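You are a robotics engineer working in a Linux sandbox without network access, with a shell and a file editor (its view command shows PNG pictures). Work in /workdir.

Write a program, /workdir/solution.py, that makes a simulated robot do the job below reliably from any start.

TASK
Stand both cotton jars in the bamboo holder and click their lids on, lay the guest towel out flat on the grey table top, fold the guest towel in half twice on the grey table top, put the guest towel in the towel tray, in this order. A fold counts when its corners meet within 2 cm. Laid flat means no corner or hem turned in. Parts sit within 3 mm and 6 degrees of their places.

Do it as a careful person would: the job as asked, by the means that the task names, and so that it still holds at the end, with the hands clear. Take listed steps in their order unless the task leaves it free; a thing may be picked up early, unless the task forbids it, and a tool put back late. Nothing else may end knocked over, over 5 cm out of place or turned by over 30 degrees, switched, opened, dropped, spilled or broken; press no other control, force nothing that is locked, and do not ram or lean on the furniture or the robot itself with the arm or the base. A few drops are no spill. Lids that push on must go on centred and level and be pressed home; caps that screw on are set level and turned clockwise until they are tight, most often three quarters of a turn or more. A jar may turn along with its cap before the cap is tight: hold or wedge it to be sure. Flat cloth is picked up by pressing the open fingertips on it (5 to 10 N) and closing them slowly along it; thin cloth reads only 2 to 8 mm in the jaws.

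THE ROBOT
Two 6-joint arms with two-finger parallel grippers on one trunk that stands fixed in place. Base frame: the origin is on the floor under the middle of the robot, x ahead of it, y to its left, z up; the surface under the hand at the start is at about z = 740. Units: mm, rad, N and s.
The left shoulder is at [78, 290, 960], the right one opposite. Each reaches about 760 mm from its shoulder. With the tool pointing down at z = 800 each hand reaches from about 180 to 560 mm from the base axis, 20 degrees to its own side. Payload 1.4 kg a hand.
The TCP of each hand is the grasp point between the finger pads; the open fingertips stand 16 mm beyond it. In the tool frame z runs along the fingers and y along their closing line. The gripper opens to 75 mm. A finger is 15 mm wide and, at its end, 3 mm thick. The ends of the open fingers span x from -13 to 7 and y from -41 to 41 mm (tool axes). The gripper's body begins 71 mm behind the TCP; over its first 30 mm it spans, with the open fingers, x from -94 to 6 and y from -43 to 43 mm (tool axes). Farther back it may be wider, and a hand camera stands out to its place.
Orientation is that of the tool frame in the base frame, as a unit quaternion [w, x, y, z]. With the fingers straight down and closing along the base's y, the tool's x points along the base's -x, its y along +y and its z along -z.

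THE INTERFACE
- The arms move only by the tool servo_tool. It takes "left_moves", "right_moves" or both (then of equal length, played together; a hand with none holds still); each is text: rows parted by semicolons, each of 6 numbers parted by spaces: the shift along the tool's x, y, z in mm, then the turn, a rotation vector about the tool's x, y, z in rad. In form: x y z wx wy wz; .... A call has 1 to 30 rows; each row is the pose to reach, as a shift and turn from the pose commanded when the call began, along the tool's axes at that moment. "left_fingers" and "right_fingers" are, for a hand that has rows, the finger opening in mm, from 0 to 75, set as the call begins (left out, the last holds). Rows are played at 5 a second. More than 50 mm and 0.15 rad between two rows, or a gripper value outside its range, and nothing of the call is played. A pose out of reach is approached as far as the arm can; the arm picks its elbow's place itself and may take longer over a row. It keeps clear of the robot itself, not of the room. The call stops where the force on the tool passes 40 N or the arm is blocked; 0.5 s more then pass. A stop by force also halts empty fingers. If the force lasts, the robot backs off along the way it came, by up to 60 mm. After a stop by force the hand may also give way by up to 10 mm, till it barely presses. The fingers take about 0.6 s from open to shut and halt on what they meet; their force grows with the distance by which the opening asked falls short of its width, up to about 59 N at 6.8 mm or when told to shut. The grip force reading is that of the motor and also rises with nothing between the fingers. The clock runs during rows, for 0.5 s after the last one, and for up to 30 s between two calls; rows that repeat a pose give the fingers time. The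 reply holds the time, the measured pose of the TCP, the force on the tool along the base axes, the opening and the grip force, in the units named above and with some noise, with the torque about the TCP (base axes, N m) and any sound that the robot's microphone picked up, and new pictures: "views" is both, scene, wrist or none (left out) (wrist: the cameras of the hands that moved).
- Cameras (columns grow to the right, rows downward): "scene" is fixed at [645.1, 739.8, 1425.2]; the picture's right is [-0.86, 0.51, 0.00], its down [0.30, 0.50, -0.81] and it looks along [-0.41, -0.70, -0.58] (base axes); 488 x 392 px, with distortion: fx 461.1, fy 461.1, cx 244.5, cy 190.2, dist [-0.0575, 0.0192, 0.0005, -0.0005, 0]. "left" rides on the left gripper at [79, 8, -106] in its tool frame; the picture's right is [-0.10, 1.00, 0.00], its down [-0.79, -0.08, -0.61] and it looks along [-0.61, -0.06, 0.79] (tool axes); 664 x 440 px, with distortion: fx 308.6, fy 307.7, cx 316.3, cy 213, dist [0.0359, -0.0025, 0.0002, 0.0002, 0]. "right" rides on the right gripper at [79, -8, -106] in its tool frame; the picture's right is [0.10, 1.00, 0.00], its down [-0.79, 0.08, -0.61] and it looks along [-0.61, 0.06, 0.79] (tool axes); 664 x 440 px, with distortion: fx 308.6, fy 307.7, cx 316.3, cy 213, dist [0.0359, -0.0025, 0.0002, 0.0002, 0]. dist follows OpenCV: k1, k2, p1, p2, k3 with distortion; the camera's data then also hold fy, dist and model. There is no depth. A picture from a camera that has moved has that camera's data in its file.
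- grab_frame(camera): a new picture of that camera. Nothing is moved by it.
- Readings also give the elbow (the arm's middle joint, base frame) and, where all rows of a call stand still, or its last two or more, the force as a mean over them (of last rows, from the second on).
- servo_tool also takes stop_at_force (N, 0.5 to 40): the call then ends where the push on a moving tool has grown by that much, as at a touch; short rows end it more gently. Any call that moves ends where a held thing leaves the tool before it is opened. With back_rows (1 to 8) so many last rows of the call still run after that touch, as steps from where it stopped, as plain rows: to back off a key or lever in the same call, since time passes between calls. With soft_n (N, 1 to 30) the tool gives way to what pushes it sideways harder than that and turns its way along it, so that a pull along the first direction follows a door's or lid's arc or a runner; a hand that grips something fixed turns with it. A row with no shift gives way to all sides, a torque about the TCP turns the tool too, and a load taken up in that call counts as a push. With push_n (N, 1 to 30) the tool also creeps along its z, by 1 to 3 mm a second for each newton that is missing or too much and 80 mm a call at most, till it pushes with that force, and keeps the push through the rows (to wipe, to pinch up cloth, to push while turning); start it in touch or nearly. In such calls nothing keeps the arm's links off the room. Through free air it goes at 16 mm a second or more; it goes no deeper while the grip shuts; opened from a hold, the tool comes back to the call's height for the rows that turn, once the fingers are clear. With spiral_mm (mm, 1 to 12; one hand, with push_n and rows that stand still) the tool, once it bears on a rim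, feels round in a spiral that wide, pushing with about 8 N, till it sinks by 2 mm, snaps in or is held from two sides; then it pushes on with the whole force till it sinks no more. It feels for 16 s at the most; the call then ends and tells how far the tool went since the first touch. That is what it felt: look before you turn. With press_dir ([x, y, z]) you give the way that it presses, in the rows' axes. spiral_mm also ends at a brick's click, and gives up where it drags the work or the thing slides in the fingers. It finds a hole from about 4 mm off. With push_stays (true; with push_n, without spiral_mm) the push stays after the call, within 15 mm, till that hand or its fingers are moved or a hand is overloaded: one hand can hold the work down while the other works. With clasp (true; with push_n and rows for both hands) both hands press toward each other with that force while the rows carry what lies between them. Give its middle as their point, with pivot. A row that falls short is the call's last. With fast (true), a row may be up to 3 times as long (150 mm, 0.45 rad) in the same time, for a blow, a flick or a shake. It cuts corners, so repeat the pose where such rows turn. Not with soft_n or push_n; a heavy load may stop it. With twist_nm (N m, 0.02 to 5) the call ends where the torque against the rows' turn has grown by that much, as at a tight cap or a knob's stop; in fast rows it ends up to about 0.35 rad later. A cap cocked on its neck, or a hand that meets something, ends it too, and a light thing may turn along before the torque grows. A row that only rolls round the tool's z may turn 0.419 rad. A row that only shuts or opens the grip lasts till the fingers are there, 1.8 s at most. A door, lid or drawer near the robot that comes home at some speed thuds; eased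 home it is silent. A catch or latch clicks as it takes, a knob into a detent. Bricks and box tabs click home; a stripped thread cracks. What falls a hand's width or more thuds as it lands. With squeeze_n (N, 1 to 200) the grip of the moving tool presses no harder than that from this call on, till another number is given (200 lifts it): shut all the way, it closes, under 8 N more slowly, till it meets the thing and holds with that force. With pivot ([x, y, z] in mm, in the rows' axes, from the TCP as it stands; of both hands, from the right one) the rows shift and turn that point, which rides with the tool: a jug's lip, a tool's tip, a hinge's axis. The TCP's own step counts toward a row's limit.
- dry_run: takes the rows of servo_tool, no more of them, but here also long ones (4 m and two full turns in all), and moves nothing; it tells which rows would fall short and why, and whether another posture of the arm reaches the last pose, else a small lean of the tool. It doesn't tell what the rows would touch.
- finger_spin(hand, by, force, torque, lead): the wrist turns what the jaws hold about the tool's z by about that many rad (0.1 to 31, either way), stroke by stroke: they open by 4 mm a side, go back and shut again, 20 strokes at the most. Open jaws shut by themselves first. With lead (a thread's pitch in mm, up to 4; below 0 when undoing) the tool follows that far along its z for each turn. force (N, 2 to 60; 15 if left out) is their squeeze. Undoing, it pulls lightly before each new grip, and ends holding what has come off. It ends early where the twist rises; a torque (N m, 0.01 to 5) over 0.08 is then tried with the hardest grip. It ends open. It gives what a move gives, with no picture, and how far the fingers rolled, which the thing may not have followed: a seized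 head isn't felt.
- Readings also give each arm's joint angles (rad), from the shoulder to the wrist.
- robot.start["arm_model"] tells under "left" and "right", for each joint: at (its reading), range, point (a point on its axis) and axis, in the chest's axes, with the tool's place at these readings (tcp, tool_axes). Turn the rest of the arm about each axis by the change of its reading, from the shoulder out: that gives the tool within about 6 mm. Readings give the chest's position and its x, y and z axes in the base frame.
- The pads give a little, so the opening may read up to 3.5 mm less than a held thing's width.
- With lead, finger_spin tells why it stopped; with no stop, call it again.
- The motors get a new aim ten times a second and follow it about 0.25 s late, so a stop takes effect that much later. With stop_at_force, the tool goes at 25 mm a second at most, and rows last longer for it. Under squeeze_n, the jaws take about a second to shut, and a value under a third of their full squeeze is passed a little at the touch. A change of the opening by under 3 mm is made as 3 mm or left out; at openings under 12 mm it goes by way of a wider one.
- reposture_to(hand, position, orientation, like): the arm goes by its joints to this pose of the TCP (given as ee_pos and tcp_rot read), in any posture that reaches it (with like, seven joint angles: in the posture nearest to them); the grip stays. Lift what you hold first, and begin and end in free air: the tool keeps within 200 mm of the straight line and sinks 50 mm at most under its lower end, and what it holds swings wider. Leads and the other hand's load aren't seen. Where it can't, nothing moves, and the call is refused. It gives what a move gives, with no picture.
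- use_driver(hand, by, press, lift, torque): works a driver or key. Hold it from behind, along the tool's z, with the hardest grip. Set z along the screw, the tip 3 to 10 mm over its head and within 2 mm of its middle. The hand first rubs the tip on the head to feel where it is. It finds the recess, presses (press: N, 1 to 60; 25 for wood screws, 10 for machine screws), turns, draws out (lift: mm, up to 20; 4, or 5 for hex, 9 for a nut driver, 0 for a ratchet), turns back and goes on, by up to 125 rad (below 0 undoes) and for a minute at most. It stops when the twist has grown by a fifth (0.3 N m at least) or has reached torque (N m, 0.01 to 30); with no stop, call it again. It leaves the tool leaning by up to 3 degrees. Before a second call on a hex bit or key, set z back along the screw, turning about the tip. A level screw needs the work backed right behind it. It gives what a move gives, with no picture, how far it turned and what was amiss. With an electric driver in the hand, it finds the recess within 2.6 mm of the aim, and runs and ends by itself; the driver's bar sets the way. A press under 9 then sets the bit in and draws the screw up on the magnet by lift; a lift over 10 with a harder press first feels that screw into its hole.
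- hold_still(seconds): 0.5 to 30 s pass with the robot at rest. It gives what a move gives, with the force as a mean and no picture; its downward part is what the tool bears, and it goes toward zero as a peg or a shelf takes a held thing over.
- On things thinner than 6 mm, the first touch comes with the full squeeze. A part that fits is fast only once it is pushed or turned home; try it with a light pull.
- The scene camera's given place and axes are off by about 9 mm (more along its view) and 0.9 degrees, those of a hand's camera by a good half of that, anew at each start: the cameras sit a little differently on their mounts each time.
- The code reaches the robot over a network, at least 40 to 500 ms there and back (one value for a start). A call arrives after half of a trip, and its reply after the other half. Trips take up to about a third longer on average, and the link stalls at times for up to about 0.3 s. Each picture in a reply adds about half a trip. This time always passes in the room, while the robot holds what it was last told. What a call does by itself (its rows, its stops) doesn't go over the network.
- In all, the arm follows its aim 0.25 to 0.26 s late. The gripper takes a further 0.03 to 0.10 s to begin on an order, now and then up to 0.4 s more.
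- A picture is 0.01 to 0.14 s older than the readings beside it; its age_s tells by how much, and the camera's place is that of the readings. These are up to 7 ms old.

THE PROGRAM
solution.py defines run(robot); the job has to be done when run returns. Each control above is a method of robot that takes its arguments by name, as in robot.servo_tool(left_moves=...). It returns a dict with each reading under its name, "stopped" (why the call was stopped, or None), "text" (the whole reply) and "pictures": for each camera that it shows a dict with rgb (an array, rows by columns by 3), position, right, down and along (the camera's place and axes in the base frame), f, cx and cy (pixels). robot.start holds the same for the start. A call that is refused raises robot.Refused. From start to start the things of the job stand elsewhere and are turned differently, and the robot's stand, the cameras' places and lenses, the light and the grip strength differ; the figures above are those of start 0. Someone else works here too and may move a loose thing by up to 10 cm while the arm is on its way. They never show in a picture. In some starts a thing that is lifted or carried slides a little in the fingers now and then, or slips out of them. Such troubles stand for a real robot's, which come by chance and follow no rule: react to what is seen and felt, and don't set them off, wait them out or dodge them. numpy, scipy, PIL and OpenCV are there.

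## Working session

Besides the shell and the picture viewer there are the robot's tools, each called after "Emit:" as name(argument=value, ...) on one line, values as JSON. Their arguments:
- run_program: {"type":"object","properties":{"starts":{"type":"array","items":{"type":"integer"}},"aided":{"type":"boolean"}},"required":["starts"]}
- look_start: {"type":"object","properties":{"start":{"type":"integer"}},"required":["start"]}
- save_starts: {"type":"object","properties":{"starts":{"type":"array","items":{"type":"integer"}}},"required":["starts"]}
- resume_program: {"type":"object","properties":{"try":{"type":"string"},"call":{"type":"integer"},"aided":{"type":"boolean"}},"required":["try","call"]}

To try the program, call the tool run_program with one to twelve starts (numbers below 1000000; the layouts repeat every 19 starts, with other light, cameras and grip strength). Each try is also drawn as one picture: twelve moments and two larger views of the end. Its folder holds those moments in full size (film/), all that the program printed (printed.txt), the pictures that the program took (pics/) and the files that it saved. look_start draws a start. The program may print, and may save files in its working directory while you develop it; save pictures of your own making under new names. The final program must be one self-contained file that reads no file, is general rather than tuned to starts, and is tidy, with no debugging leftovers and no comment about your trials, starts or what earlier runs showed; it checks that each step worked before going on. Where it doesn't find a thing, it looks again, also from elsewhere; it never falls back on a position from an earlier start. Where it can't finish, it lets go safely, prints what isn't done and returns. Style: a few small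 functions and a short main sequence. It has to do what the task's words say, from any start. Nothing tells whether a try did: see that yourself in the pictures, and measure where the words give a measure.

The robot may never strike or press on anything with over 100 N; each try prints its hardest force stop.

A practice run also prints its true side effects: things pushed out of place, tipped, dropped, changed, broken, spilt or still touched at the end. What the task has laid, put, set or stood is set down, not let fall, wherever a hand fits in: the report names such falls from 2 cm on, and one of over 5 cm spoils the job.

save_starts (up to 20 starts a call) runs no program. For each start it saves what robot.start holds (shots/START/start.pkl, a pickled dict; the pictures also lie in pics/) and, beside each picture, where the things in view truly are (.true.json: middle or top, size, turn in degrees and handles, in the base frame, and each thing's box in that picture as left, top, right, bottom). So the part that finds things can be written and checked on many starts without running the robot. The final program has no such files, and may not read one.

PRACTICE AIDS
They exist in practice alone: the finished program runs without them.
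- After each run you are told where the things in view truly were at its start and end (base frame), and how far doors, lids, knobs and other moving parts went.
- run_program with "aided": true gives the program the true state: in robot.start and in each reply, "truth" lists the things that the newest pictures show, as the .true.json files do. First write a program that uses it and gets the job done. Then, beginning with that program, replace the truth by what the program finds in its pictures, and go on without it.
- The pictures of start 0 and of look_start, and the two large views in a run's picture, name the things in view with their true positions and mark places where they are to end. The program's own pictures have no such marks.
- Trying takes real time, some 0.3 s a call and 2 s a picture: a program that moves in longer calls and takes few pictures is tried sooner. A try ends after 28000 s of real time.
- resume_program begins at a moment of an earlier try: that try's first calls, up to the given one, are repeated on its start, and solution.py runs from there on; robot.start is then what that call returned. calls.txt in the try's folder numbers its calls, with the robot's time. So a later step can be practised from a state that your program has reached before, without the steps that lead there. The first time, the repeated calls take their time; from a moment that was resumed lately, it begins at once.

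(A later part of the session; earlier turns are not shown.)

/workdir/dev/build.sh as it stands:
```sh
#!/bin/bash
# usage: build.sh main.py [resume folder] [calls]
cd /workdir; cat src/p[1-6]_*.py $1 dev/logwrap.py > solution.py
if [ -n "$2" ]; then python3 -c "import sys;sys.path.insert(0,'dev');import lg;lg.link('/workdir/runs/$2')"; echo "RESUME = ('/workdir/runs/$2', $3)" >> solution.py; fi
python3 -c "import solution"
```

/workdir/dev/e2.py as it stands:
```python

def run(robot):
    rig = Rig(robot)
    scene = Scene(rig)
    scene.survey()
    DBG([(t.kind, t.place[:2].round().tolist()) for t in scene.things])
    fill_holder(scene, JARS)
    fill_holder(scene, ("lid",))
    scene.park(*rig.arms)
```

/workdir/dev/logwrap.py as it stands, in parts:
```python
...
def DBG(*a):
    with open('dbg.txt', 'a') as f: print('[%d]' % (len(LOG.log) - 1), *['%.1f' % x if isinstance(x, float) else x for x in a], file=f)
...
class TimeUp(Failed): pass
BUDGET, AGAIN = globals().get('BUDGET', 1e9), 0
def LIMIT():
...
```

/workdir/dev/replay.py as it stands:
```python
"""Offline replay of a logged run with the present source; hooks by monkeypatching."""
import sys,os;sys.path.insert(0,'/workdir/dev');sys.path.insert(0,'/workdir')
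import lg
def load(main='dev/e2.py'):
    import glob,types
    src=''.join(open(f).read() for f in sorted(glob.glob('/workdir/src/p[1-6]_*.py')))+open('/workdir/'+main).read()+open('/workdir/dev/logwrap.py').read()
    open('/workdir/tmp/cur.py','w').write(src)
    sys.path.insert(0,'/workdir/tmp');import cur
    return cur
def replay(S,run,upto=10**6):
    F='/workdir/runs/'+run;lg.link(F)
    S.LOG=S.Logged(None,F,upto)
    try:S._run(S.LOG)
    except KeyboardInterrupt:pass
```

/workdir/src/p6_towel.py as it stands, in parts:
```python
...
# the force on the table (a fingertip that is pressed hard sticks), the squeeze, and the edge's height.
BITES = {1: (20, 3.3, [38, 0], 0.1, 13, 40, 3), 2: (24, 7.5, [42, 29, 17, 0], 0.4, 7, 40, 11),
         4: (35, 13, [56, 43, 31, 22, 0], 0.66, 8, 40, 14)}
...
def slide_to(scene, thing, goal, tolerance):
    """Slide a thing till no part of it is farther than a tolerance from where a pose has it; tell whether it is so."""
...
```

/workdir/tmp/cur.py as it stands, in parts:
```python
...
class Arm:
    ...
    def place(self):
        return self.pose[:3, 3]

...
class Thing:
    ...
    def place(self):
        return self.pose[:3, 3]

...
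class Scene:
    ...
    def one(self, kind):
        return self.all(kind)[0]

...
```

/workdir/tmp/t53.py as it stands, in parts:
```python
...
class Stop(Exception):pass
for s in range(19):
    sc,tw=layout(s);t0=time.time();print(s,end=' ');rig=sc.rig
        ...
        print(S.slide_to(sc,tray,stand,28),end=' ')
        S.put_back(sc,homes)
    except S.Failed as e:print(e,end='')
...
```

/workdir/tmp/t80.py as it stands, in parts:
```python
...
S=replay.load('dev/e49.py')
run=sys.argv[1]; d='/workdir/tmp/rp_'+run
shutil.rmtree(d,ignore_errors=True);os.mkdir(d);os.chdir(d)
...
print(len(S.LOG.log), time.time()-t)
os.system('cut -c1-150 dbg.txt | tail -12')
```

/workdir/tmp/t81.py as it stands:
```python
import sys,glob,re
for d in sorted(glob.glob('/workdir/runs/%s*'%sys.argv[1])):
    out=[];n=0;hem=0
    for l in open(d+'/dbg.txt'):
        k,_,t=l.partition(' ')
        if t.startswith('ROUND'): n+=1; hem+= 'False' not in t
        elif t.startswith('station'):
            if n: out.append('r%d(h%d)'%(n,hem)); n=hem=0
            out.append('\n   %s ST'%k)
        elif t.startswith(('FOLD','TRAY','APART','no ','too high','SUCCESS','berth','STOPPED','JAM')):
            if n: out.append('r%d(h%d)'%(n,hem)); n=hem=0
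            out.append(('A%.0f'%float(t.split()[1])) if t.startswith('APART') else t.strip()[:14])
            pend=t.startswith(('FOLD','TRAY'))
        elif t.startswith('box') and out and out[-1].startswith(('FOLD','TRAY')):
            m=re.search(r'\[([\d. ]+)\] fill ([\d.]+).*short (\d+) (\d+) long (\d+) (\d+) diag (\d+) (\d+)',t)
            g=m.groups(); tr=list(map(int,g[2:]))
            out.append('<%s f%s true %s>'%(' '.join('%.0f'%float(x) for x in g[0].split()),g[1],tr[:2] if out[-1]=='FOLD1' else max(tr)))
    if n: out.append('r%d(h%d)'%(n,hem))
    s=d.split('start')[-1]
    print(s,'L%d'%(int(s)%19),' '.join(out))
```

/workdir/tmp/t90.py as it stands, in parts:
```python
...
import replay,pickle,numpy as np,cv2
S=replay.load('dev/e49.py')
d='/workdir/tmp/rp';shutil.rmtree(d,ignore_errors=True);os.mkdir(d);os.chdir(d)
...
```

```bash
cd /workdir; sed -i 's/2: (24, 7.5, \[42, 29, 17, 0\], 0.4, 7, 40, 11)/2: (24, 7.5, [42, 29, 17, 0], 0.46, 7, 40, 11)/' src/p6_towel.py
cat >> dev/logwrap.py <<'E'
VARYING = globals().get('VARYING', False)
def pick(name, table):
    os.makedirs('/workdir/tmp/queue/' + name, exist_ok=True)
    for k in range(1000):
        try: os.mkdir('/workdir/tmp/queue/%s/%d' % (name, k))
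        except FileExistsError: continue
        DBG('variant', name, *table[k % len(table)]); return table[k % len(table)]
def VARY(name):
    global SECOND, DRAG_STEP
    if not VARYING: return
    if name == 'F2':
        bite, squeeze, high = pick(name, [(24, 22, 0), (29, 59, 0), (24, 59, 1), (29, 22, 1), (24, 59, 0), (29, 22, 0), (24, 22, 1), (29, 59, 1)])
        BITES[2] = (bite, 7.5, [42, 29, 17, 0] if bite == 24 else [47, 33, 20, 0], 0.46, 7, squeeze, 11)
        SECOND = SECOND._replace(stages=SECOND.stages[:2] + [[(24, 60), (-4, 24)] if high else [(34, 50), (-4, 24)]])
    else:
        bite, squeeze, DRAG_STEP = pick(name, [(35, 22, 12), (44, 59, 12), (35, 59, 22), (44, 22, 22), (44, 59, 22), (35, 59, 12), (44, 22, 12), (35, 22, 22)])
        BITES[4] = (bite, 13, [56, 43, 31, 22, 0] if bite == 35 else [64, 50, 37, 25, 0], 0.66, 8, squeeze, 14)
ALWAYS = VARYING
E
cp src/p7_main.py dev/e49.py; printf '\nBUDGET = 3000\nAGAIN_ = 2200\nVARYING = True\nF1_GATE = 22\n' >> dev/e49.py; sed -i "s/^BUDGET, AGAIN = globals().get('BUDGET', 1e9), 0/BUDGET, AGAIN = globals().get('BUDGET', 1e9), globals().get('AGAIN_', 0)/" dev/logwrap.py
bash dev/build.sh dev/e49.py; grep -n "ALWAYS\b" dev/logwrap.py
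cat > tmp/t92.py <<'E'
import sys,os,shutil,traceback,time;sys.path.insert(0,'/workdir/dev')
import replay
S=replay.load('dev/e49.py')
run=sys.argv[1]; d='/workdir/tmp/rp_'+run
shutil.rmtree(d,ignore_errors=True);os.mkdir(d);os.chdir(d)
t=time.time()
try: replay.replay(S,run,int(sys.argv[2]))
except Exception: traceback.print_exc()
print(len(S.LOG.log), time.time()-t)
os.system('cut -c1-110 dbg.txt | tail -%s'%sys.argv[3])
E
(timeout 500 python3 tmp/t92.py 102_start127 300 22) 2>&1 | tail -40
```

```text
145:ALWAYS = False
173:ALWAYS = VARYING
    corner, spread_in_tray = put_away(scene, corner)
                             ~~~~~~~~^^^^^^^^^^^^^^^
  File "/workdir/tmp/cur.py", line 2229, in put_away
    _, spread = check_packet(scene, see_towel(scene, tray.place[:2], 18), open_end * tray.pose[:2, 1], 24)
                                    ~~~~~~~~~^^^^^^^^^^^^^^^^^^^^^^^^^^^
  File "/workdir/tmp/cur.py", line 1478, in see_towel
    views = look_at(scene, {arm: near + arm.side * aside for arm in arms}, 420)
  File "/workdir/tmp/cur.py", line 1463, in look_at
    return scene.look(poses, room=90, fingers=75)
           ~~~~~~~~~~^^^^^^^^^^^^^^^^^^^^^^^^^^^^
  File "/workdir/tmp/cur.py", line 825, in look
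    return self.rig.views(*goals)
           ~~~~~~~~~~~~~~^^^^^^^^
  File "/workdir/tmp/cur.py", line 345, in views
    return [View(arm, self.reply["pictures"][arm.name], self.other(arm).body()) for arm in arms]
                      ~~~~~~~~~~~~~~~~~~~~~~^^^^^^^^^^
KeyError: 'left'
[220] again right [478.5  43.5] [-1.5  1.5]
[221] stage 3.3 [[481,42,743],[477,51,750],[479,-20,816],[470,-47,824]] 0.29 r[434,-32,825]
[222] again right [477.   45.1] [0.5 1.3]
[223] over 3.3 [[483,57,743],[479,67,749],[478,65,756],[467,41,775]] 0.26 r[434,48,765] lean 6
[225] FOLD2
[227] seen 2 views [[483,58,743],[479,67,748],[479,66,754],[475,57,771]] 0.27
[227] CORNER [493.2, 67.1] [[-0.033, -0.999], [-0.999, 0.033]]
[227] box [[337.0, 72.0], [493.0, 67.0], [330.0, -146.0], [486.0, -151.0]] [218.  155.8] fill 0.93 REL [[0,0,3
[230] APART 12.020815
[232] APART 2.236068
[235] variant DRAG 35 22 12
[235] berth 0.0 325 [ 402.7 -370.2]
[235] slide tray [106.6 -15.3  88.4] right 0.0
[243] slid [ 3.9  3.1 -3.4] 
[245] aim right [ 0.8 -6. ] corner [ 486.1 -144.8]
[249] JAM 2 stopped in row 1 (right hand): the force on the tool passed its limit 
[252] JAM 4 stopped in row 2 (right hand): the force on the tool passed its limit 
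[254] lifted right tilt 13 rest 1 op 8.6 [[482,52,743],[478,61,748],[479,60,754],[474,50,770]] 0.25 r[408,-120
[254] leans [37, 28, 28, 28, 28, 28, 28, 28, 28, 28, 37, 37] REL [[0,0,3],[-4,9,8],[-3,8,14],[-8,-2,30]] short
[256] swung 8.6 REL [[0,0,9],[-4,7,14],[-5,7,20],[-5,-5,35]] short 8 12 long 1 7 diag 9 12 open 0.19
[257] down 8.2 REL [[0,0,9],[-4,7,14],[-5,7,20],[-6,-5,34]] short 8 12 long 1 8 diag 9 12 open 0.25
[259] TRAY
263 42.515320777893066
```

```bash
cd /workdir; sed -i 's/        S.put_back(sc,homes)/        [S.put_back(sc,t,h) for t,h in homes.items()]/' tmp/t53.py; sed -i 's/^for s in range(19):/for s in range(19):\n    if len(sys.argv)>1: S.BITES[4]=(44,13,[64,50,37,25,0],0.66,8,40,14);S.BITES[2]=(29,7.5,[47,33,20,0],0.46,7,40,11)/' tmp/t53.py; timeout 550 python3 tmp/t53.py deep 2>&1 | sed 's/slide tray \[[^]]*\]/T/g' | cut -c1-190
```

```text
0 f2 right tilt 0 berth 0 325 [ 399. -444.] T right 0 lift 0 [37, 28, 28, 28, 28, 28, 28, 28, 28, 19, 25, 25] T right 0 True 1.0s
1 T right 0 f2 right tilt 6 berth -52 325 [ 207.3 -546.8] T right 0 lift 0 [37, 28, 28, 28, 28, 28, 28, 28, 28, 28, 37, 37] T right 0 True T right 0 1.5s
2 f2 right tilt 0 berth 0 325 [ 399. -444.] T right 0 lift 0 [37, 28, 28, 28, 28, 28, 28, 28, 28, 19, 25, 25] T right 0 True 0.9s
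3 T right 0 f2 right tilt 6 berth -52 325 [ 207.3 -546.8] T right 0 lift 0 [37, 28, 28, 28, 28, 28, 28, 28, 28, 28, 37, 37] T right 0 True T right 0 1.5s
4 f2 right tilt 0 berth 0 325 [ 399. -504.] T right 10 lift 0 [37, 28, 28, 28, 28, 28, 28, 28, 19, 9, 12, 12] T right 10 True 1.0s
5 f2 right tilt 6 berth 0 325 [ 399. -309.] T right 0 lift 0 [37, 28, 28, 28, 28, 28, 28, 28, 28, 28, 37, 37] T right 0 True 1.3s
6 f2 right tilt 18 berth 0 325 [ 399. -249.] T right 0 lift 0 [37, 40, 34, 28, 28, 28, 28, 28, 28, 28, 37, 37] T right 0 True 1.2s
7 f2 right tilt 12 berth 0 325 [ 384. -369.] T right 0 lift 0 [37, 28, 28, 28, 28, 28, 28, 28, 28, 28, 37, 37] T right 0 True 1.3s
8 T right 0 f2 right tilt 6 berth -52 325 [ 207.3 -546.8] T right 0 lift 0 [37, 28, 28, 28, 28, 28, 28, 28, 28, 28, 37, 37] T right 0 True T right 0 1.3s
9 f2 right tilt 12 berth 0 325 [ 414. -399.] T right 0 lift 0 [37, 28, 28, 28, 28, 28, 28, 28, 28, 28, 25, 25] T right 0 True 0.9s
10 f2 right tilt 12 berth 0 325 [ 414. -354.] T right 0 lift 0 [37, 28, 28, 28, 28, 28, 28, 28, 28, 28, 37, 37] T right 0 True 1.0s
11 f2 right tilt 12 berth 0 325 [ 414. -354.] T right 0 lift 0 [37, 28, 28, 28, 28, 28, 28, 28, 28, 28, 37, 37] T right 0 True 0.7s
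12 f2 right tilt 6 berth 0 325 [ 399. -309.] T right 0 lift 0 [37, 28, 28, 28, 28, 28, 28, 28, 28, 28, 37, 37] T right 0 True 0.8s
13 f2 right tilt 0 berth 0 325 [ 399. -444.] T right 0 lift 0 [37, 28, 28, 28, 28, 28, 28, 28, 28, 19, 25, 25] T right 0 True 0.7s
14 f2 right tilt 0 berth 0 325 [ 399. -444.] T right 0 lift 0 [37, 28, 28, 28, 28, 28, 28, 28, 28, 19, 25, 25] T right 0 True 0.7s
15 f2 right tilt 12 berth 10 325 [ 457.2 -363.7] T right 0 lift 0 [37, 28, 28, 28, 28, 28, 28, 28, 28, 19, 12, 12] T right 0 True 1.0s
16 f2 right tilt 12 berth 10 325 [ 457.2 -363.7] T right 0 lift 0 [37, 28, 28, 28, 28, 28, 28, 28, 28, 19, 12, 12] T right 0 True 0.9s
17 f2 right tilt 12 berth 0 325 [ 399. -324.] T right 0 lift 0 [37, 28, 28, 28, 28, 28, 28, 28, 28, 28, 37, 37] T right 0 True 0.7s
18 f2 left tilt 36 berth 0 325 [ 399. -234.] T right 0 lift 0 [43, 40, 34, 28, 28, 28, 28, 28, 28, 28, 37, 37] T right 0 True 1.0s
```

```bash
cd /workdir; cat > tmp/t93.py <<'E'
import sys,os,shutil,traceback,time;sys.path.insert(0,'/workdir/dev')
import replay
S=replay.load('dev/e49.py')
d='/workdir/tmp/rp';shutil.rmtree(d,ignore_errors=True);os.mkdir(d);os.chdir(d)
see=S.see_towel;C={};pa=S.put_away
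def put_away(scene,corner): C['stand']=scene.one('tray').pose;return pa(scene,corner)
def see_towel(scene,near,h=3):
    if h==18:
        if 'c' not in C: S.slide_to(scene,scene.one('tray'),C['stand'],28);C['c']=see(scene,scene.one('tray').place[:2],h)
        return C['c']
    return see(scene,near,h)
S.see_towel=see_towel;S.put_away=put_away;S.AGAIN=0
try: replay.replay(S,'102_start127',400)
except Exception: traceback.print_exc()
os.system('cut -c1-150 dbg.txt | tail -12')
E
python3 tmp/t93.py; rm -rf tmp/queue; mkdir tmp/queue; bash dev/build.sh dev/e49.py
```

```text
[259] TRAY
[259] slide tray [  1.4 103.8 -85.1] right 0.0
[267] slid [0.3 0.6 1.4] 
[272] seen 3 views [[499,-529,749],[505,-524,754],[505,-523,760],[492,-524,775]] 0.27
[272] CORNER [510.1, -528.3] [[-0.991, -0.131], [-0.131, 0.991]]
[272] box [[490.0, -379.0], [510.0, -528.0], [277.0, -407.0], [296.0, -556.0]] [215.5 150.6] fill 0.95 REL [[0,0,9],[6,5,14],[6,6,20],[-7,5,35]] short
[274] APART 14.508618
[276] APART 2.236068
[276] beyond -21.0 middle [ 8.2 -6.5] REL [[0,0,9],[6,5,14],[6,6,20],[-7,5,35]] short 8 13 long 1 9 diag 8 13 open 0.27
[276] SUCCESS
[279] slide holder [-44.5  -3.3   0.4] left 10.0
[287] slid [ 7.9 -0.5 -0. ] 
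The job is done.
```

Emit:
run_program(starts=[132,133,134,135,136,138,140,141,143,145,147,148], aided=true)

```text
start 132: the program ran to its end; ended at 1540 s after 601 calls; force stops 0; side effects: none; picture: runs/103_start132/film.png
truly, at the start (base frame, mm): bamboo holder middle [494.0, 511.0, 750.0], turned 144.0 degrees; cotton bud jar middle [327.0, 457.0, 775.0], turned -162.0 degrees; cotton pad jar middle [286.0, 268.0, 775.0], turned 21.0 degrees; bamboo lid middle [227.0, 420.0, 754.0], turned -130.0 degrees; bamboo lid middle [268.0, 571.0, 754.0], turned 47.0 degrees; guest towel middle [385.0, 127.0, 758.0], its own corners [[336.0, 100.0, 743.0], [436.0, 29.0, 743.0], [477.0, 271.0, 743.0], [287.0, 108.0, 776.0]], 32% lying open; grey table top top [488.0, 100.0, 740.0], turned -90.0 degrees; tray top [338.0, -275.0, 746.0], turned -90.0 degrees; towel tray middle [338.0, -275.0, 752.0], turned -90.0 degrees
truly, at the end (base frame, mm): bamboo holder middle [493.0, 511.0, 750.0], turned 144.0 degrees; cotton bud jar middle [528.0, 485.0, 783.0], turned -171.0 degrees; cotton pad jar middle [459.0, 535.0, 783.0], turned 60.0 degrees; bamboo lid middle [459.0, 535.0, 826.0], turned 164.0 degrees; bamboo lid middle [528.0, 485.0, 826.0], turned 15.0 degrees; guest towel middle [524.0, 148.0, 750.0], its own corners [[386.0, 26.0, 744.0], [522.0, -43.0, 743.0], [575.0, 346.0, 758.0], [566.0, 337.0, 743.0]], 48% lying open; grey table top top [488.0, 100.0, 740.0], turned -90.0 degrees; tray top [338.0, -275.0, 746.0], turned -90.0 degrees; towel tray middle [338.0, -275.0, 752.0], turned -90.0 degrees
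Not done: the towel ().
calls 602 clock 1539.3 real 3257

start 133: the program ran to its end; ended at 397 s after 140 calls; force stops 0; side effects: none; picture: runs/103_start133/film.png
truly, at the start (base frame, mm): bamboo holder middle [527.0, 192.0, 750.0], turned -112.0 degrees; cotton bud jar middle [230.0, 400.0, 775.0], turned 92.0 degrees; cotton pad jar middle [349.0, 171.0, 775.0], turned 56.0 degrees; bamboo lid middle [243.0, 314.0, 754.0], turned -116.0 degrees; bamboo lid middle [349.0, 297.0, 754.0], turned -87.0 degrees; guest towel middle [405.0, -76.0, 758.0], its own corners [[349.0, -105.0, 743.0], [450.0, -182.0, 743.0], [497.0, 75.0, 743.0], [314.0, -78.0, 775.0]], 33% lying open; grey table top top [538.0, -100.0, 740.0], turned -90.0 degrees; tray top [388.0, -475.0, 746.0], turned -90.0 degrees
truly, at the end (base frame, mm): bamboo holder middle [528.0, 193.0, 750.0], turned -112.0 degrees; cotton bud jar middle [512.0, 154.0, 783.0], turned 135.0 degrees; cotton pad jar middle [354.0, 234.0, 765.0], turned 94.0 degrees; bamboo lid middle [512.0, 154.0, 826.0], turned 148.0 degrees; bamboo lid middle [397.0, 237.0, 765.0], turned -86.0 degrees; guest towel middle [405.0, -76.0, 758.0], its own corners [[349.0, -105.0, 743.0], [450.0, -182.0, 743.0], [497.0, 75.0, 743.0], [314.0, -78.0, 775.0]], 33% lying open; grey table top top [538.0, -100.0, 740.0], turned -90.0 degrees; tray top [388.0, -475.0, 746.0], turned -90.0 degrees; towel tray middle [388.0, -475.0, 752.0], turned -90.0 degrees
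Not done: the lids and the towel (the lid is not to be found).
calls 141 clock 396.7 real 711

start 134: the program ran to its end; ended at 2005 s after 772 calls; force stops 0; side effects: none; picture: runs/103_start134/film.png
truly, at the start (base frame, mm): bamboo holder middle [661.0, -259.0, 750.0], turned -36.0 degrees; cotton bud jar middle [356.0, -96.0, 775.0], turned 7.0 degrees; cotton pad jar middle [633.0, 7.0, 775.0], turned 111.0 degrees; bamboo lid middle [517.0, 49.0, 754.0], turned 102.0 degrees; bamboo lid middle [570.0, 180.0, 754.0], turned 22.0 degrees; guest towel middle [300.0, -327.0, 757.0], its own corners [[257.0, -285.0, 743.0], [216.0, -403.0, 743.0], [480.0, -371.0, 743.0], [268.0, -199.0, 752.0]], 37% lying open; grey table top top [380.0, -380.0, 740.0], turned -135.0 degrees; towel tray middle [9.0, -540.0, 752.0], turned -135.0 degrees
truly, at the end (base frame, mm): bamboo holder middle [670.0, -245.0, 750.0], turned -19.0 degrees; cotton bud jar middle [629.0, -232.0, 783.0], turned -22.0 degrees; cotton pad jar middle [711.0, -258.0, 783.0], turned 101.0 degrees; bamboo lid middle [711.0, -258.0, 826.0], turned 83.0 degrees; bamboo lid middle [629.0, -232.0, 826.0], turned -30.0 degrees; guest towel middle [11.0, -551.0, 757.0], its own corners [[38.0, -671.0, 754.0], [31.0, -671.0, 750.0], [22.0, -663.0, 767.0], [34.0, -676.0, 760.0]], 27% lying open; grey table top top [380.0, -380.0, 740.0], turned -135.0 degrees; tray top [8.0, -544.0, 746.0], turned -135.0 degrees; towel tray middle [8.0, -544.0, 752.0], turned -135.0 degrees
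Not done: putting the holder back (the holder would not slide).
calls 773 clock 2004.7 real 3488

start 135: the program ran to its end; ended at 1691 s after 651 calls; force stops 0; side effects: none; picture: runs/103_start135/film.png
truly, at the start (base frame, mm): bamboo holder middle [498.0, 174.0, 750.0], turned 20.0 degrees; cotton bud jar middle [340.0, 205.0, 775.0], turned 112.0 degrees; cotton pad jar middle [276.0, 378.0, 775.0], turned 85.0 degrees; bamboo lid middle [457.0, 432.0, 754.0], turned 118.0 degrees; bamboo lid middle [314.0, 112.0, 754.0], turned 47.0 degrees; guest towel middle [356.0, -110.0, 758.0], its own corners [[307.0, -137.0, 743.0], [416.0, -202.0, 743.0], [403.0, 61.0, 743.0], [247.0, -154.0, 773.0]], 33% lying open; grey table top top [538.0, -100.0, 740.0], turned -90.0 degrees; tray top [388.0, -475.0, 746.0], turned -90.0 degrees; towel tray middle [388.0, -475.0, 752.0], turned -90.0 degrees
truly, at the end (base frame, mm): bamboo holder middle [500.0, 180.0, 750.0], turned 14.0 degrees; cotton bud jar middle [541.0, 189.0, 783.0], turned 111.0 degrees; cotton pad jar middle [459.0, 169.0, 783.0], turned 14.0 degrees; bamboo lid middle [541.0, 189.0, 826.0], turned 82.0 degrees; bamboo lid middle [459.0, 169.0, 826.0], turned 61.0 degrees; guest towel middle [537.0, -54.0, 756.0], its own corners [[479.0, 105.0, 744.0], [496.0, 89.0, 762.0], [540.0, -264.0, 744.0], [571.0, -260.0, 753.0]], 30% lying open; grey table top top [538.0, -100.0, 740.0], turned -90.0 degrees; tray top [394.0, -474.0, 746.0], turned -87.0 degrees; towel tray middle [394.0, -474.0, 752.0], turned -87.0 degrees
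Not done: the towel ().
calls 652 clock 1691.2 real 3348

start 136: the program ran to its end; ended at 168 s after 47 calls; force stops 0; side effects: none; picture: runs/103_start136/film.png
truly, at the start (base frame, mm): bamboo holder middle [528.0, -135.0, 750.0], turned -165.0 degrees; cotton bud jar middle [588.0, 68.0, 775.0], turned 72.0 degrees; cotton pad jar middle [691.0, -86.0, 775.0], turned -125.0 degrees; bamboo lid middle [336.0, -29.0, 754.0], turned -161.0 degrees; bamboo lid middle [383.0, 39.0, 754.0], turned -58.0 degrees; guest towel middle [315.0, -297.0, 758.0], its own corners [[265.0, -260.0, 743.0], [259.0, -389.0, 743.0], [493.0, -296.0, 743.0], [232.0, -220.0, 779.0]], 31% lying open; grey table top top [380.0, -380.0, 740.0], turned -135.0 degrees; towel tray middle [9.0, -540.0, 752.0], turned -135.0 degrees
truly, at the end (base frame, mm): bamboo holder middle [528.0, -135.0, 750.0], turned -165.0 degrees; cotton bud jar middle [569.0, -125.0, 783.0], turned 55.0 degrees; cotton pad jar middle [720.0, -2.0, 775.0], turned -126.0 degrees; bamboo lid middle [336.0, -29.0, 754.0], turned -161.0 degrees; bamboo lid middle [383.0, 39.0, 754.0], turned -58.0 degrees; guest towel middle [315.0, -297.0, 758.0], its own corners [[265.0, -260.0, 743.0], [259.0, -389.0, 743.0], [493.0, -296.0, 743.0], [232.0, -220.0, 779.0]], 31% lying open; grey table top top [380.0, -380.0, 740.0], turned -135.0 degrees; towel tray middle [9.0, -540.0, 752.0], turned -135.0 degrees
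Not done: the jars, their lids and the towel (no hand can bring a green jar to the holder).
calls 48 clock 168.2 real 336

start 138: the program ran to its end; ended at 1578 s after 622 calls; force stops 2, the hardest at 40 N; side effects: none; picture: runs/103_start138/film.png
truly, at the start (base frame, mm): bamboo holder middle [599.0, 333.0, 750.0], turned 74.0 degrees; cotton bud jar middle [275.0, 384.0, 775.0], turned -85.0 degrees; cotton pad jar middle [381.0, 274.0, 775.0], turned 166.0 degrees; bamboo lid middle [194.0, 399.0, 754.0], turned -8.0 degrees; bamboo lid middle [254.0, 213.0, 754.0], turned 53.0 degrees; guest towel middle [418.0, 78.0, 758.0], its own corners [[357.0, 92.0, 743.0], [402.0, -33.0, 743.0], [576.0, 176.0, 743.0], [311.0, 115.0, 768.0]], 34% lying open; grey table top top [488.0, 50.0, 740.0], turned -90.0 degrees; tray top [338.0, -325.0, 746.0], turned -90.0 degrees; towel tray middle [338.0, -325.0, 752.0], turned -90.0 degrees
truly, at the end (base frame, mm): bamboo holder middle [608.0, 343.0, 750.0], turned 73.0 degrees; cotton bud jar middle [595.0, 301.0, 783.0], turned -152.0 degrees; cotton pad jar middle [621.0, 384.0, 783.0], turned 178.0 degrees; bamboo lid middle [595.0, 301.0, 826.0], turned -17.0 degrees; bamboo lid middle [621.0, 384.0, 826.0], turned 148.0 degrees; guest towel middle [552.0, 31.0, 748.0], its own corners [[441.0, 151.0, 745.0], [554.0, 274.0, 743.0], [404.0, -75.0, 743.0], [561.0, -94.0, 744.0]], 55% lying open; grey table top top [488.0, 50.0, 740.0], turned -90.0 degrees; tray top [342.0, -325.0, 746.0], turned -86.0 degrees; towel tray middle [342.0, -325.0, 752.0], turned -86.0 degrees
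Not done: the towel ().
calls 623 clock 1577.9 real 3076

start 140: the program ran to its end; ended at 1469 s after 612 calls; force stops 0; side effects: none; picture: runs/103_start140/film.png
truly, at the start (base frame, mm): bamboo holder middle [596.0, 190.0, 750.0], turned 65.0 degrees; cotton bud jar middle [530.0, 389.0, 775.0], turned -25.0 degrees; cotton pad jar middle [336.0, 105.0, 775.0], turned 154.0 degrees; bamboo lid middle [249.0, 41.0, 754.0], turned -154.0 degrees; bamboo lid middle [331.0, 231.0, 754.0], turned 178.0 degrees; guest towel middle [413.0, -127.0, 757.0], its own corners [[357.0, -146.0, 743.0], [448.0, -235.0, 743.0], [534.0, 9.0, 743.0], [287.0, -106.0, 770.0]], 36% lying open; grey table top top [538.0, -100.0, 740.0], turned -90.0 degrees; tray top [388.0, -475.0, 746.0], turned -90.0 degrees; towel tray middle [388.0, -475.0, 752.0], turned -90.0 degrees
truly, at the end (base frame, mm): bamboo holder middle [604.0, 192.0, 750.0], turned 80.0 degrees; cotton bud jar middle [596.0, 150.0, 783.0], turned -60.0 degrees; cotton pad jar middle [612.0, 233.0, 783.0], turned -155.0 degrees; bamboo lid middle [596.0, 150.0, 826.0], turned -95.0 degrees; bamboo lid middle [612.0, 233.0, 826.0], turned -117.0 degrees; guest towel middle [404.0, -20.0, 744.0], its own corners [[259.0, 186.0, 745.0], [549.0, 177.0, 747.0], [563.0, -208.0, 744.0], [278.0, -229.0, 743.0]], 95% lying open; grey table top top [538.0, -100.0, 740.0], turned -90.0 degrees; tray top [395.0, -472.0, 746.0], turned -86.0 degrees; towel tray middle [395.0, -472.0, 752.0], turned -86.0 degrees
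Not done: the towel ().
calls 613 clock 1469.4 real 3093

start 141: the program ran to its end; ended at 1526 s after 583 calls; force stops 0; side effects: none; picture: runs/103_start141/film.png
truly, at the start (base frame, mm): bamboo holder middle [527.0, -88.0, 750.0], turned 139.0 degrees; cotton bud jar middle [695.0, -165.0, 775.0], turned 123.0 degrees; cotton pad jar middle [430.0, 44.0, 775.0], turned 41.0 degrees; bamboo lid middle [619.0, -56.0, 754.0], turned 118.0 degrees; bamboo lid middle [545.0, 174.0, 754.0], turned 5.0 degrees; guest towel middle [336.0, -300.0, 758.0], its own corners [[303.0, -247.0, 743.0], [251.0, -368.0, 743.0], [497.0, -365.0, 743.0], [298.0, -191.0, 776.0]], 33% lying open; grey table top top [416.0, -345.0, 740.0], turned -135.0 degrees; towel tray middle [45.0, -504.0, 752.0], turned -135.0 degrees
truly, at the end (base frame, mm): bamboo holder middle [523.0, -97.0, 750.0], turned 126.0 degrees; cotton bud jar middle [497.0, -63.0, 783.0], turned 141.0 degrees; cotton pad jar middle [549.0, -131.0, 783.0], turned 6.0 degrees; bamboo lid middle [497.0, -63.0, 826.0], turned 111.0 degrees; bamboo lid middle [549.0, -131.0, 826.0], turned -33.0 degrees; guest towel middle [436.0, -235.0, 746.0], its own corners [[345.0, -461.0, 750.0], [635.0, -395.0, 746.0], [449.0, -31.0, 743.0], [272.0, -52.0, 743.0]], 85% lying open; grey table top top [416.0, -345.0, 740.0], turned -135.0 degrees; towel tray middle [41.0, -509.0, 752.0], turned -134.0 degrees
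Not done: the towel ().
calls 584 clock 1525.4 real 3084

start 143: the program ran to its end; ended at 1576 s after 667 calls; force stops 0; side effects: none; picture: runs/103_start143/film.png
truly, at the start (base frame, mm): bamboo holder middle [490.0, 295.0, 750.0], turned 89.0 degrees; cotton bud jar middle [331.0, 301.0, 775.0], turned -62.0 degrees; cotton pad jar middle [216.0, 346.0, 775.0], turned 2.0 degrees; bamboo lid middle [185.0, 492.0, 754.0], turned 94.0 degrees; bamboo lid middle [388.0, 391.0, 754.0], turned -104.0 degrees; guest towel middle [354.0, -7.0, 758.0], its own corners [[306.0, -39.0, 743.0], [415.0, -108.0, 745.0], [418.0, 162.0, 743.0], [257.0, -40.0, 774.0]], 34% lying open; grey table top top [488.0, 0.0, 740.0], turned -90.0 degrees; tray top [338.0, -375.0, 746.0], turned -90.0 degrees
truly, at the end (base frame, mm): bamboo holder middle [495.0, 304.0, 750.0], turned 89.0 degrees; cotton bud jar middle [493.0, 261.0, 783.0], turned -152.0 degrees; cotton pad jar middle [496.0, 348.0, 783.0], turned -100.0 degrees; bamboo lid middle [496.0, 348.0, 826.0], turned -5.0 degrees; bamboo lid middle [493.0, 261.0, 826.0], turned -121.0 degrees; guest towel middle [538.0, 21.0, 748.0], its own corners [[622.0, -128.0, 764.0], [600.0, -167.0, 761.0], [608.0, 203.0, 743.0], [607.0, 220.0, 743.0]], 44% lying open; grey table top top [488.0, 0.0, 740.0], turned -90.0 degrees; tray top [342.0, -376.0, 746.0], turned -86.0 degrees; towel tray middle [342.0, -376.0, 752.0], turned -86.0 degrees
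Not done: the towel ().
calls 668 clock 1575.9 real 3258

start 145: the program ran to its end; ended at 1465 s after 583 calls; force stops 0; side effects: none; picture: runs/103_start145/film.png
truly, at the start (base frame, mm): bamboo holder middle [433.0, 368.0, 750.0], turned 116.0 degrees; cotton bud jar middle [630.0, 295.0, 775.0], turned 174.0 degrees; cotton pad jar middle [303.0, 414.0, 775.0], turned -124.0 degrees; bamboo lid middle [572.0, 474.0, 754.0], turned -154.0 degrees; bamboo lid middle [431.0, 574.0, 754.0], turned -116.0 degrees; guest towel middle [392.0, 48.0, 758.0], its own corners [[335.0, 53.0, 743.0], [379.0, -61.0, 743.0], [552.0, 129.0, 743.0], [283.0, 95.0, 768.0]], 33% lying open; grey table top top [538.0, 50.0, 740.0], turned -90.0 degrees; tray top [388.0, -325.0, 746.0], turned -90.0 degrees; towel tray middle [388.0, -325.0, 752.0], turned -90.0 degrees
truly, at the end (base frame, mm): bamboo holder middle [437.0, 378.0, 750.0], turned 104.0 degrees; cotton bud jar middle [427.0, 420.0, 783.0], turned -175.0 degrees; cotton pad jar middle [448.0, 335.0, 783.0], turned -149.0 degrees; bamboo lid middle [427.0, 420.0, 826.0], turned -163.0 degrees; bamboo lid middle [448.0, 335.0, 826.0], turned -158.0 degrees; guest towel middle [556.0, 55.0, 752.0], its own corners [[543.0, -142.0, 743.0], [593.0, -140.0, 745.0], [487.0, 206.0, 747.0], [442.0, 162.0, 746.0]], 40% lying open; grey table top top [538.0, 50.0, 740.0], turned -90.0 degrees; tray top [392.0, -326.0, 746.0], turned -86.0 degrees; towel tray middle [392.0, -326.0, 752.0], turned -86.0 degrees
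Not done: the towel ().
calls 584 clock 1464.6 real 3052

start 147: the program ran to its end; ended at 1577 s after 640 calls; force stops 2, the hardest at 40 N; side effects: none; picture: runs/103_start147/film.png
truly, at the start (base frame, mm): bamboo holder middle [449.0, 291.0, 750.0], turned 106.0 degrees; cotton bud jar middle [249.0, 228.0, 775.0], turned -94.0 degrees; cotton pad jar middle [694.0, 150.0, 775.0], turned 37.0 degrees; bamboo lid middle [290.0, 355.0, 754.0], turned 132.0 degrees; bamboo lid middle [275.0, 103.0, 754.0], turned 80.0 degrees; guest towel middle [484.0, -90.0, 759.0], its own corners [[427.0, -85.0, 743.0], [477.0, -197.0, 743.0], [632.0, -8.0, 743.0], [369.0, -44.0, 761.0]], 32% lying open; tray top [388.0, -475.0, 746.0], turned -90.0 degrees
truly, at the end (base frame, mm): bamboo holder middle [449.0, 291.0, 750.0], turned 106.0 degrees; cotton bud jar middle [461.0, 250.0, 783.0], turned -80.0 degrees; cotton pad jar middle [438.0, 332.0, 783.0], turned 56.0 degrees; bamboo lid middle [461.0, 250.0, 826.0], turned 111.0 degrees; bamboo lid middle [438.0, 332.0, 826.0], turned 129.0 degrees; guest towel middle [523.0, -72.0, 748.0], its own corners [[447.0, -242.0, 749.0], [483.0, -303.0, 744.0], [483.0, 66.0, 743.0], [483.0, 100.0, 752.0]], 48% lying open; grey table top top [538.0, -100.0, 740.0], turned -90.0 degrees; tray top [398.0, -473.0, 746.0], turned -87.0 degrees; towel tray middle [398.0, -473.0, 752.0], turned -87.0 degrees
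Not done: the towel ().
calls 641 clock 1577.2 real 3232

start 148: the program ran to its end; ended at 1584 s after 579 calls; force stops 4, the hardest at 40 N; side effects: none; picture: runs/103_start148/film.png
truly, at the start (base frame, mm): bamboo holder middle [680.0, 36.0, 750.0], turned -77.0 degrees; cotton bud jar middle [397.0, 246.0, 775.0], turned -120.0 degrees; cotton pad jar middle [372.0, 142.0, 775.0], turned -106.0 degrees; bamboo lid middle [351.0, 371.0, 754.0], turned 48.0 degrees; bamboo lid middle [297.0, 113.0, 754.0], turned 91.0 degrees; guest towel middle [505.0, -171.0, 758.0], its own corners [[441.0, -168.0, 743.0], [499.0, -283.0, 743.0], [655.0, -65.0, 743.0], [392.0, -120.0, 764.0]], 34% lying open; grey table top top [588.0, -150.0, 740.0], turned -90.0 degrees; tray top [438.0, -525.0, 746.0], turned -90.0 degrees
truly, at the end (base frame, mm): bamboo holder middle [670.0, 44.0, 750.0], turned -87.0 degrees; cotton bud jar middle [671.0, 1.0, 783.0], turned -121.0 degrees; cotton pad jar middle [669.0, 86.0, 783.0], turned -100.0 degrees; bamboo lid middle [669.0, 86.0, 826.0], turned -17.0 degrees; bamboo lid middle [671.0, 1.0, 826.0], turned 39.0 degrees; guest towel middle [507.0, -13.0, 751.0], its own corners [[381.0, 113.0, 743.0], [458.0, 160.0, 750.0], [557.0, -210.0, 749.0], [545.0, -221.0, 745.0]], 43% lying open; grey table top top [588.0, -150.0, 740.0], turned -90.0 degrees; tray top [443.0, -521.0, 746.0], turned -87.0 degrees; towel tray middle [443.0, -521.0, 752.0], turned -87.0 degrees
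Not done: the towel ().
calls 580 clock 1583.6 real 3089
```

```bash
cd /workdir; python3 tmp/t81.py 103 2>&1 | cut -c1-260; ls tmp/queue/*|wc -l
```

```text
132 L18 
   [76] ST 
   [76] ST r8(h2) FOLD1 <430 154 f0.94 true [13, 9]> A16 A3 FOLD2 <325 180 f0.70 true 259> 
   [281] ST r2(h2) no fit [True,  r2(h2) FOLD1 <430 154 f0.92 true [15, 13]> A16 A2 FOLD2 <228 156 f0.96 true 41> A38 
   [395] ST r5(h2) FOLD1 <431 153 f0.93 true [15, 19]> A20 A2 FOLD2 <219 162 f0.91 true 31> A29 
   [561] ST
133 L0 
134 L1 
   [114] ST 
   [123] ST r8(h6) FOLD1 <426 156 f0.91 true [8, 13]> A12 A2 JAM 2 stopped  FOLD2 <218 161 f0.92 true 16> A1 
   [320] ST r3(h2) FOLD1 <424 167 f0.86 true [5, 39]> A39 
   [418] ST r7(h5) FOLD1 <425 163 f0.91 true [8, 42]> A4 A2 FOLD2 <213 162 f0.93 true 43> A44 
   [576] ST r3(h2) FOLD1 <425 155 f0.93 true [11, 7]> A7 A14 FOLD2 <210 160 f0.96 true 15> A14 A3 berth -51.6 32 TRAY <216 166 f0.91 true 18> A17 A3 SUCCESS
135 L2 
   [76] ST 
   [84] ST r5(h3) FOLD1 <438 154 f0.89 true [17, 16]> A15 A3 FOLD2 <216 160 f0.95 true 19> A9 A11 berth 0.0 325  JAM 3 stopped  TRAY <220 168 f0.93 true 27> A27 
   [268] ST r3(h2) 
   [334] ST r9(h3) FOLD1 <437 154 f0.90 true [11, 18]> A16 A2 JAM 2 stopped  FOLD2 <218 158 f0.95 true 20> A19 A5 berth 0.0 325  TRAY <220 166 f0.92 true 27> A26 
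   [601] ST
136 L3 
138 L5 
   [110] ST 
   [118] ST r4(h2) FOLD1 <426 153 f0.92 true [9, 4]> A9 A2 FOLD2 <217 158 f0.95 true 19> A18 A8 berth 0.0 325  TRAY <219 159 f0.92 true 29> A29 
   [279] ST r4(h3) FOLD1 <434 155 f0.91 true [20, 12]> A20 A4 JAM 3 stopped  FOLD2 <214 156 f0.94 true 17> A73 
   [401] ST r2(h2) FOLD1 <441 151 f0.91 true [14, 16]> A16 A2 JAM 3 stopped  FOLD2 <213 157 f0.95 true 18> A16 A7 berth 0.0 325  TRAY <216 168 f0.91 true 28> A25 
   [536] ST r2(h0)
140 L7 
   [79] ST 
   [87] ST r5(h4) FOLD1 <431 152 f0.93 true [11, 12]> A12 A12 FOLD2 <219 158 f0.94 true 19> A20 A6 berth 0.0 325  TRAY <216 156 f0.94 true 21> A16 A13 SUCCESS 
   [244] ST r4(h2) FOLD1 <436 153 f0.90 true [11, 16]> A16 A11 JAM 2 stopped  FOLD2 <215 162 f0.95 true 16> A13 A6 berth 0.0 325  JAM 3 stopped  TRAY <217 164 f0.95 true 25> A21 
   [428] ST r6(h2)
141 L8 
   [86] ST 
   [96] ST r6(h1) no fit [False, r2(h2) 
   [262] ST r12(h8)
143 L10 
   [103] ST 
   [111] ST r5(h3) FOLD1 <444 154 f0.90 true [16, 12]> A16 A2 FOLD2 <212 158 f0.96 true 12> A12 A8 berth 0.0 325  TRAY <215 160 f0.95 true 19> A19 A6 
   [282] ST r10(h3) FOLD1 <443 158 f0.88 true [15, 7]> A16 A1 FOLD2 <212 158 f0.96 true 15> A15 A6 berth 0.0 325  JAM 3 stopped  TRAY <210 160 f0.92 true 20> A18 A10 
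   [612] ST
145 L12 
   [94] ST 
   [102] ST r5(h3) FOLD1 <431 151 f0.93 true [19, 10]> A18 A2 FOLD2 <220 167 f0.94 true 19> A18 A16 berth 0.0 325  TRAY <215 173 f0.91 true 29> 
   [283] ST r7(h2) no fit [False, r2(h2) FOLD1 <436 155 f0.90 true [24, 14]> A25 
   [503] ST r2(h0)
147 L14 
   [80] ST 
   [80] ST r4(h2) FOLD1 <429 151 f0.93 true [15, 12]> A13 A3 FOLD2 <213 160 f0.95 true 14> A15 A8 berth 0.0 325  JAM 2 stopped  TRAY <214 163 f0.93 true 24> A23 
   [226] ST r5(h5) FOLD1 <439 153 f0.91 true [6, 15]> A17 A2 JAM 2 stopped  FOLD2 <215 158 f0.95 true 14> A13 A5 berth 0.0 325  JAM 3 stopped  TRAY <213 161 f0.94 true 20> A16 A1 SUCCESS 
   [405] ST r6(h2) FOLD1 <434 154 f0.91 true [12, 16]> A14 A2 FOLD2 <214 156 f0.95 true 18> A74 
   [555] ST r1(h0)
148 L15 
   [91] ST 
   [99] ST r6(h2) FOLD1 <438 152 f0.92 true [10, 13]> A13 A3 JAM 2 stopped  FOLD2 <216 156 f0.95 true 15> A14 A4 berth 0.0 325  JAM 3 stopped  JAM 4 stopped  TRAY <218 161 f0.94 true 25> A25 
   [306] ST r6(h3) FOLD1 <433 154 f0.92 true [10, 13]> A11 A12 JAM 2 stopped  JAM 3 stopped  FOLD2 <214 154 f0.97 true 14> A16 A4 berth 0.0 325  TRAY <216 156 f0.95 true 18> A17 A5 
   [516] ST r1(h0)
38
```

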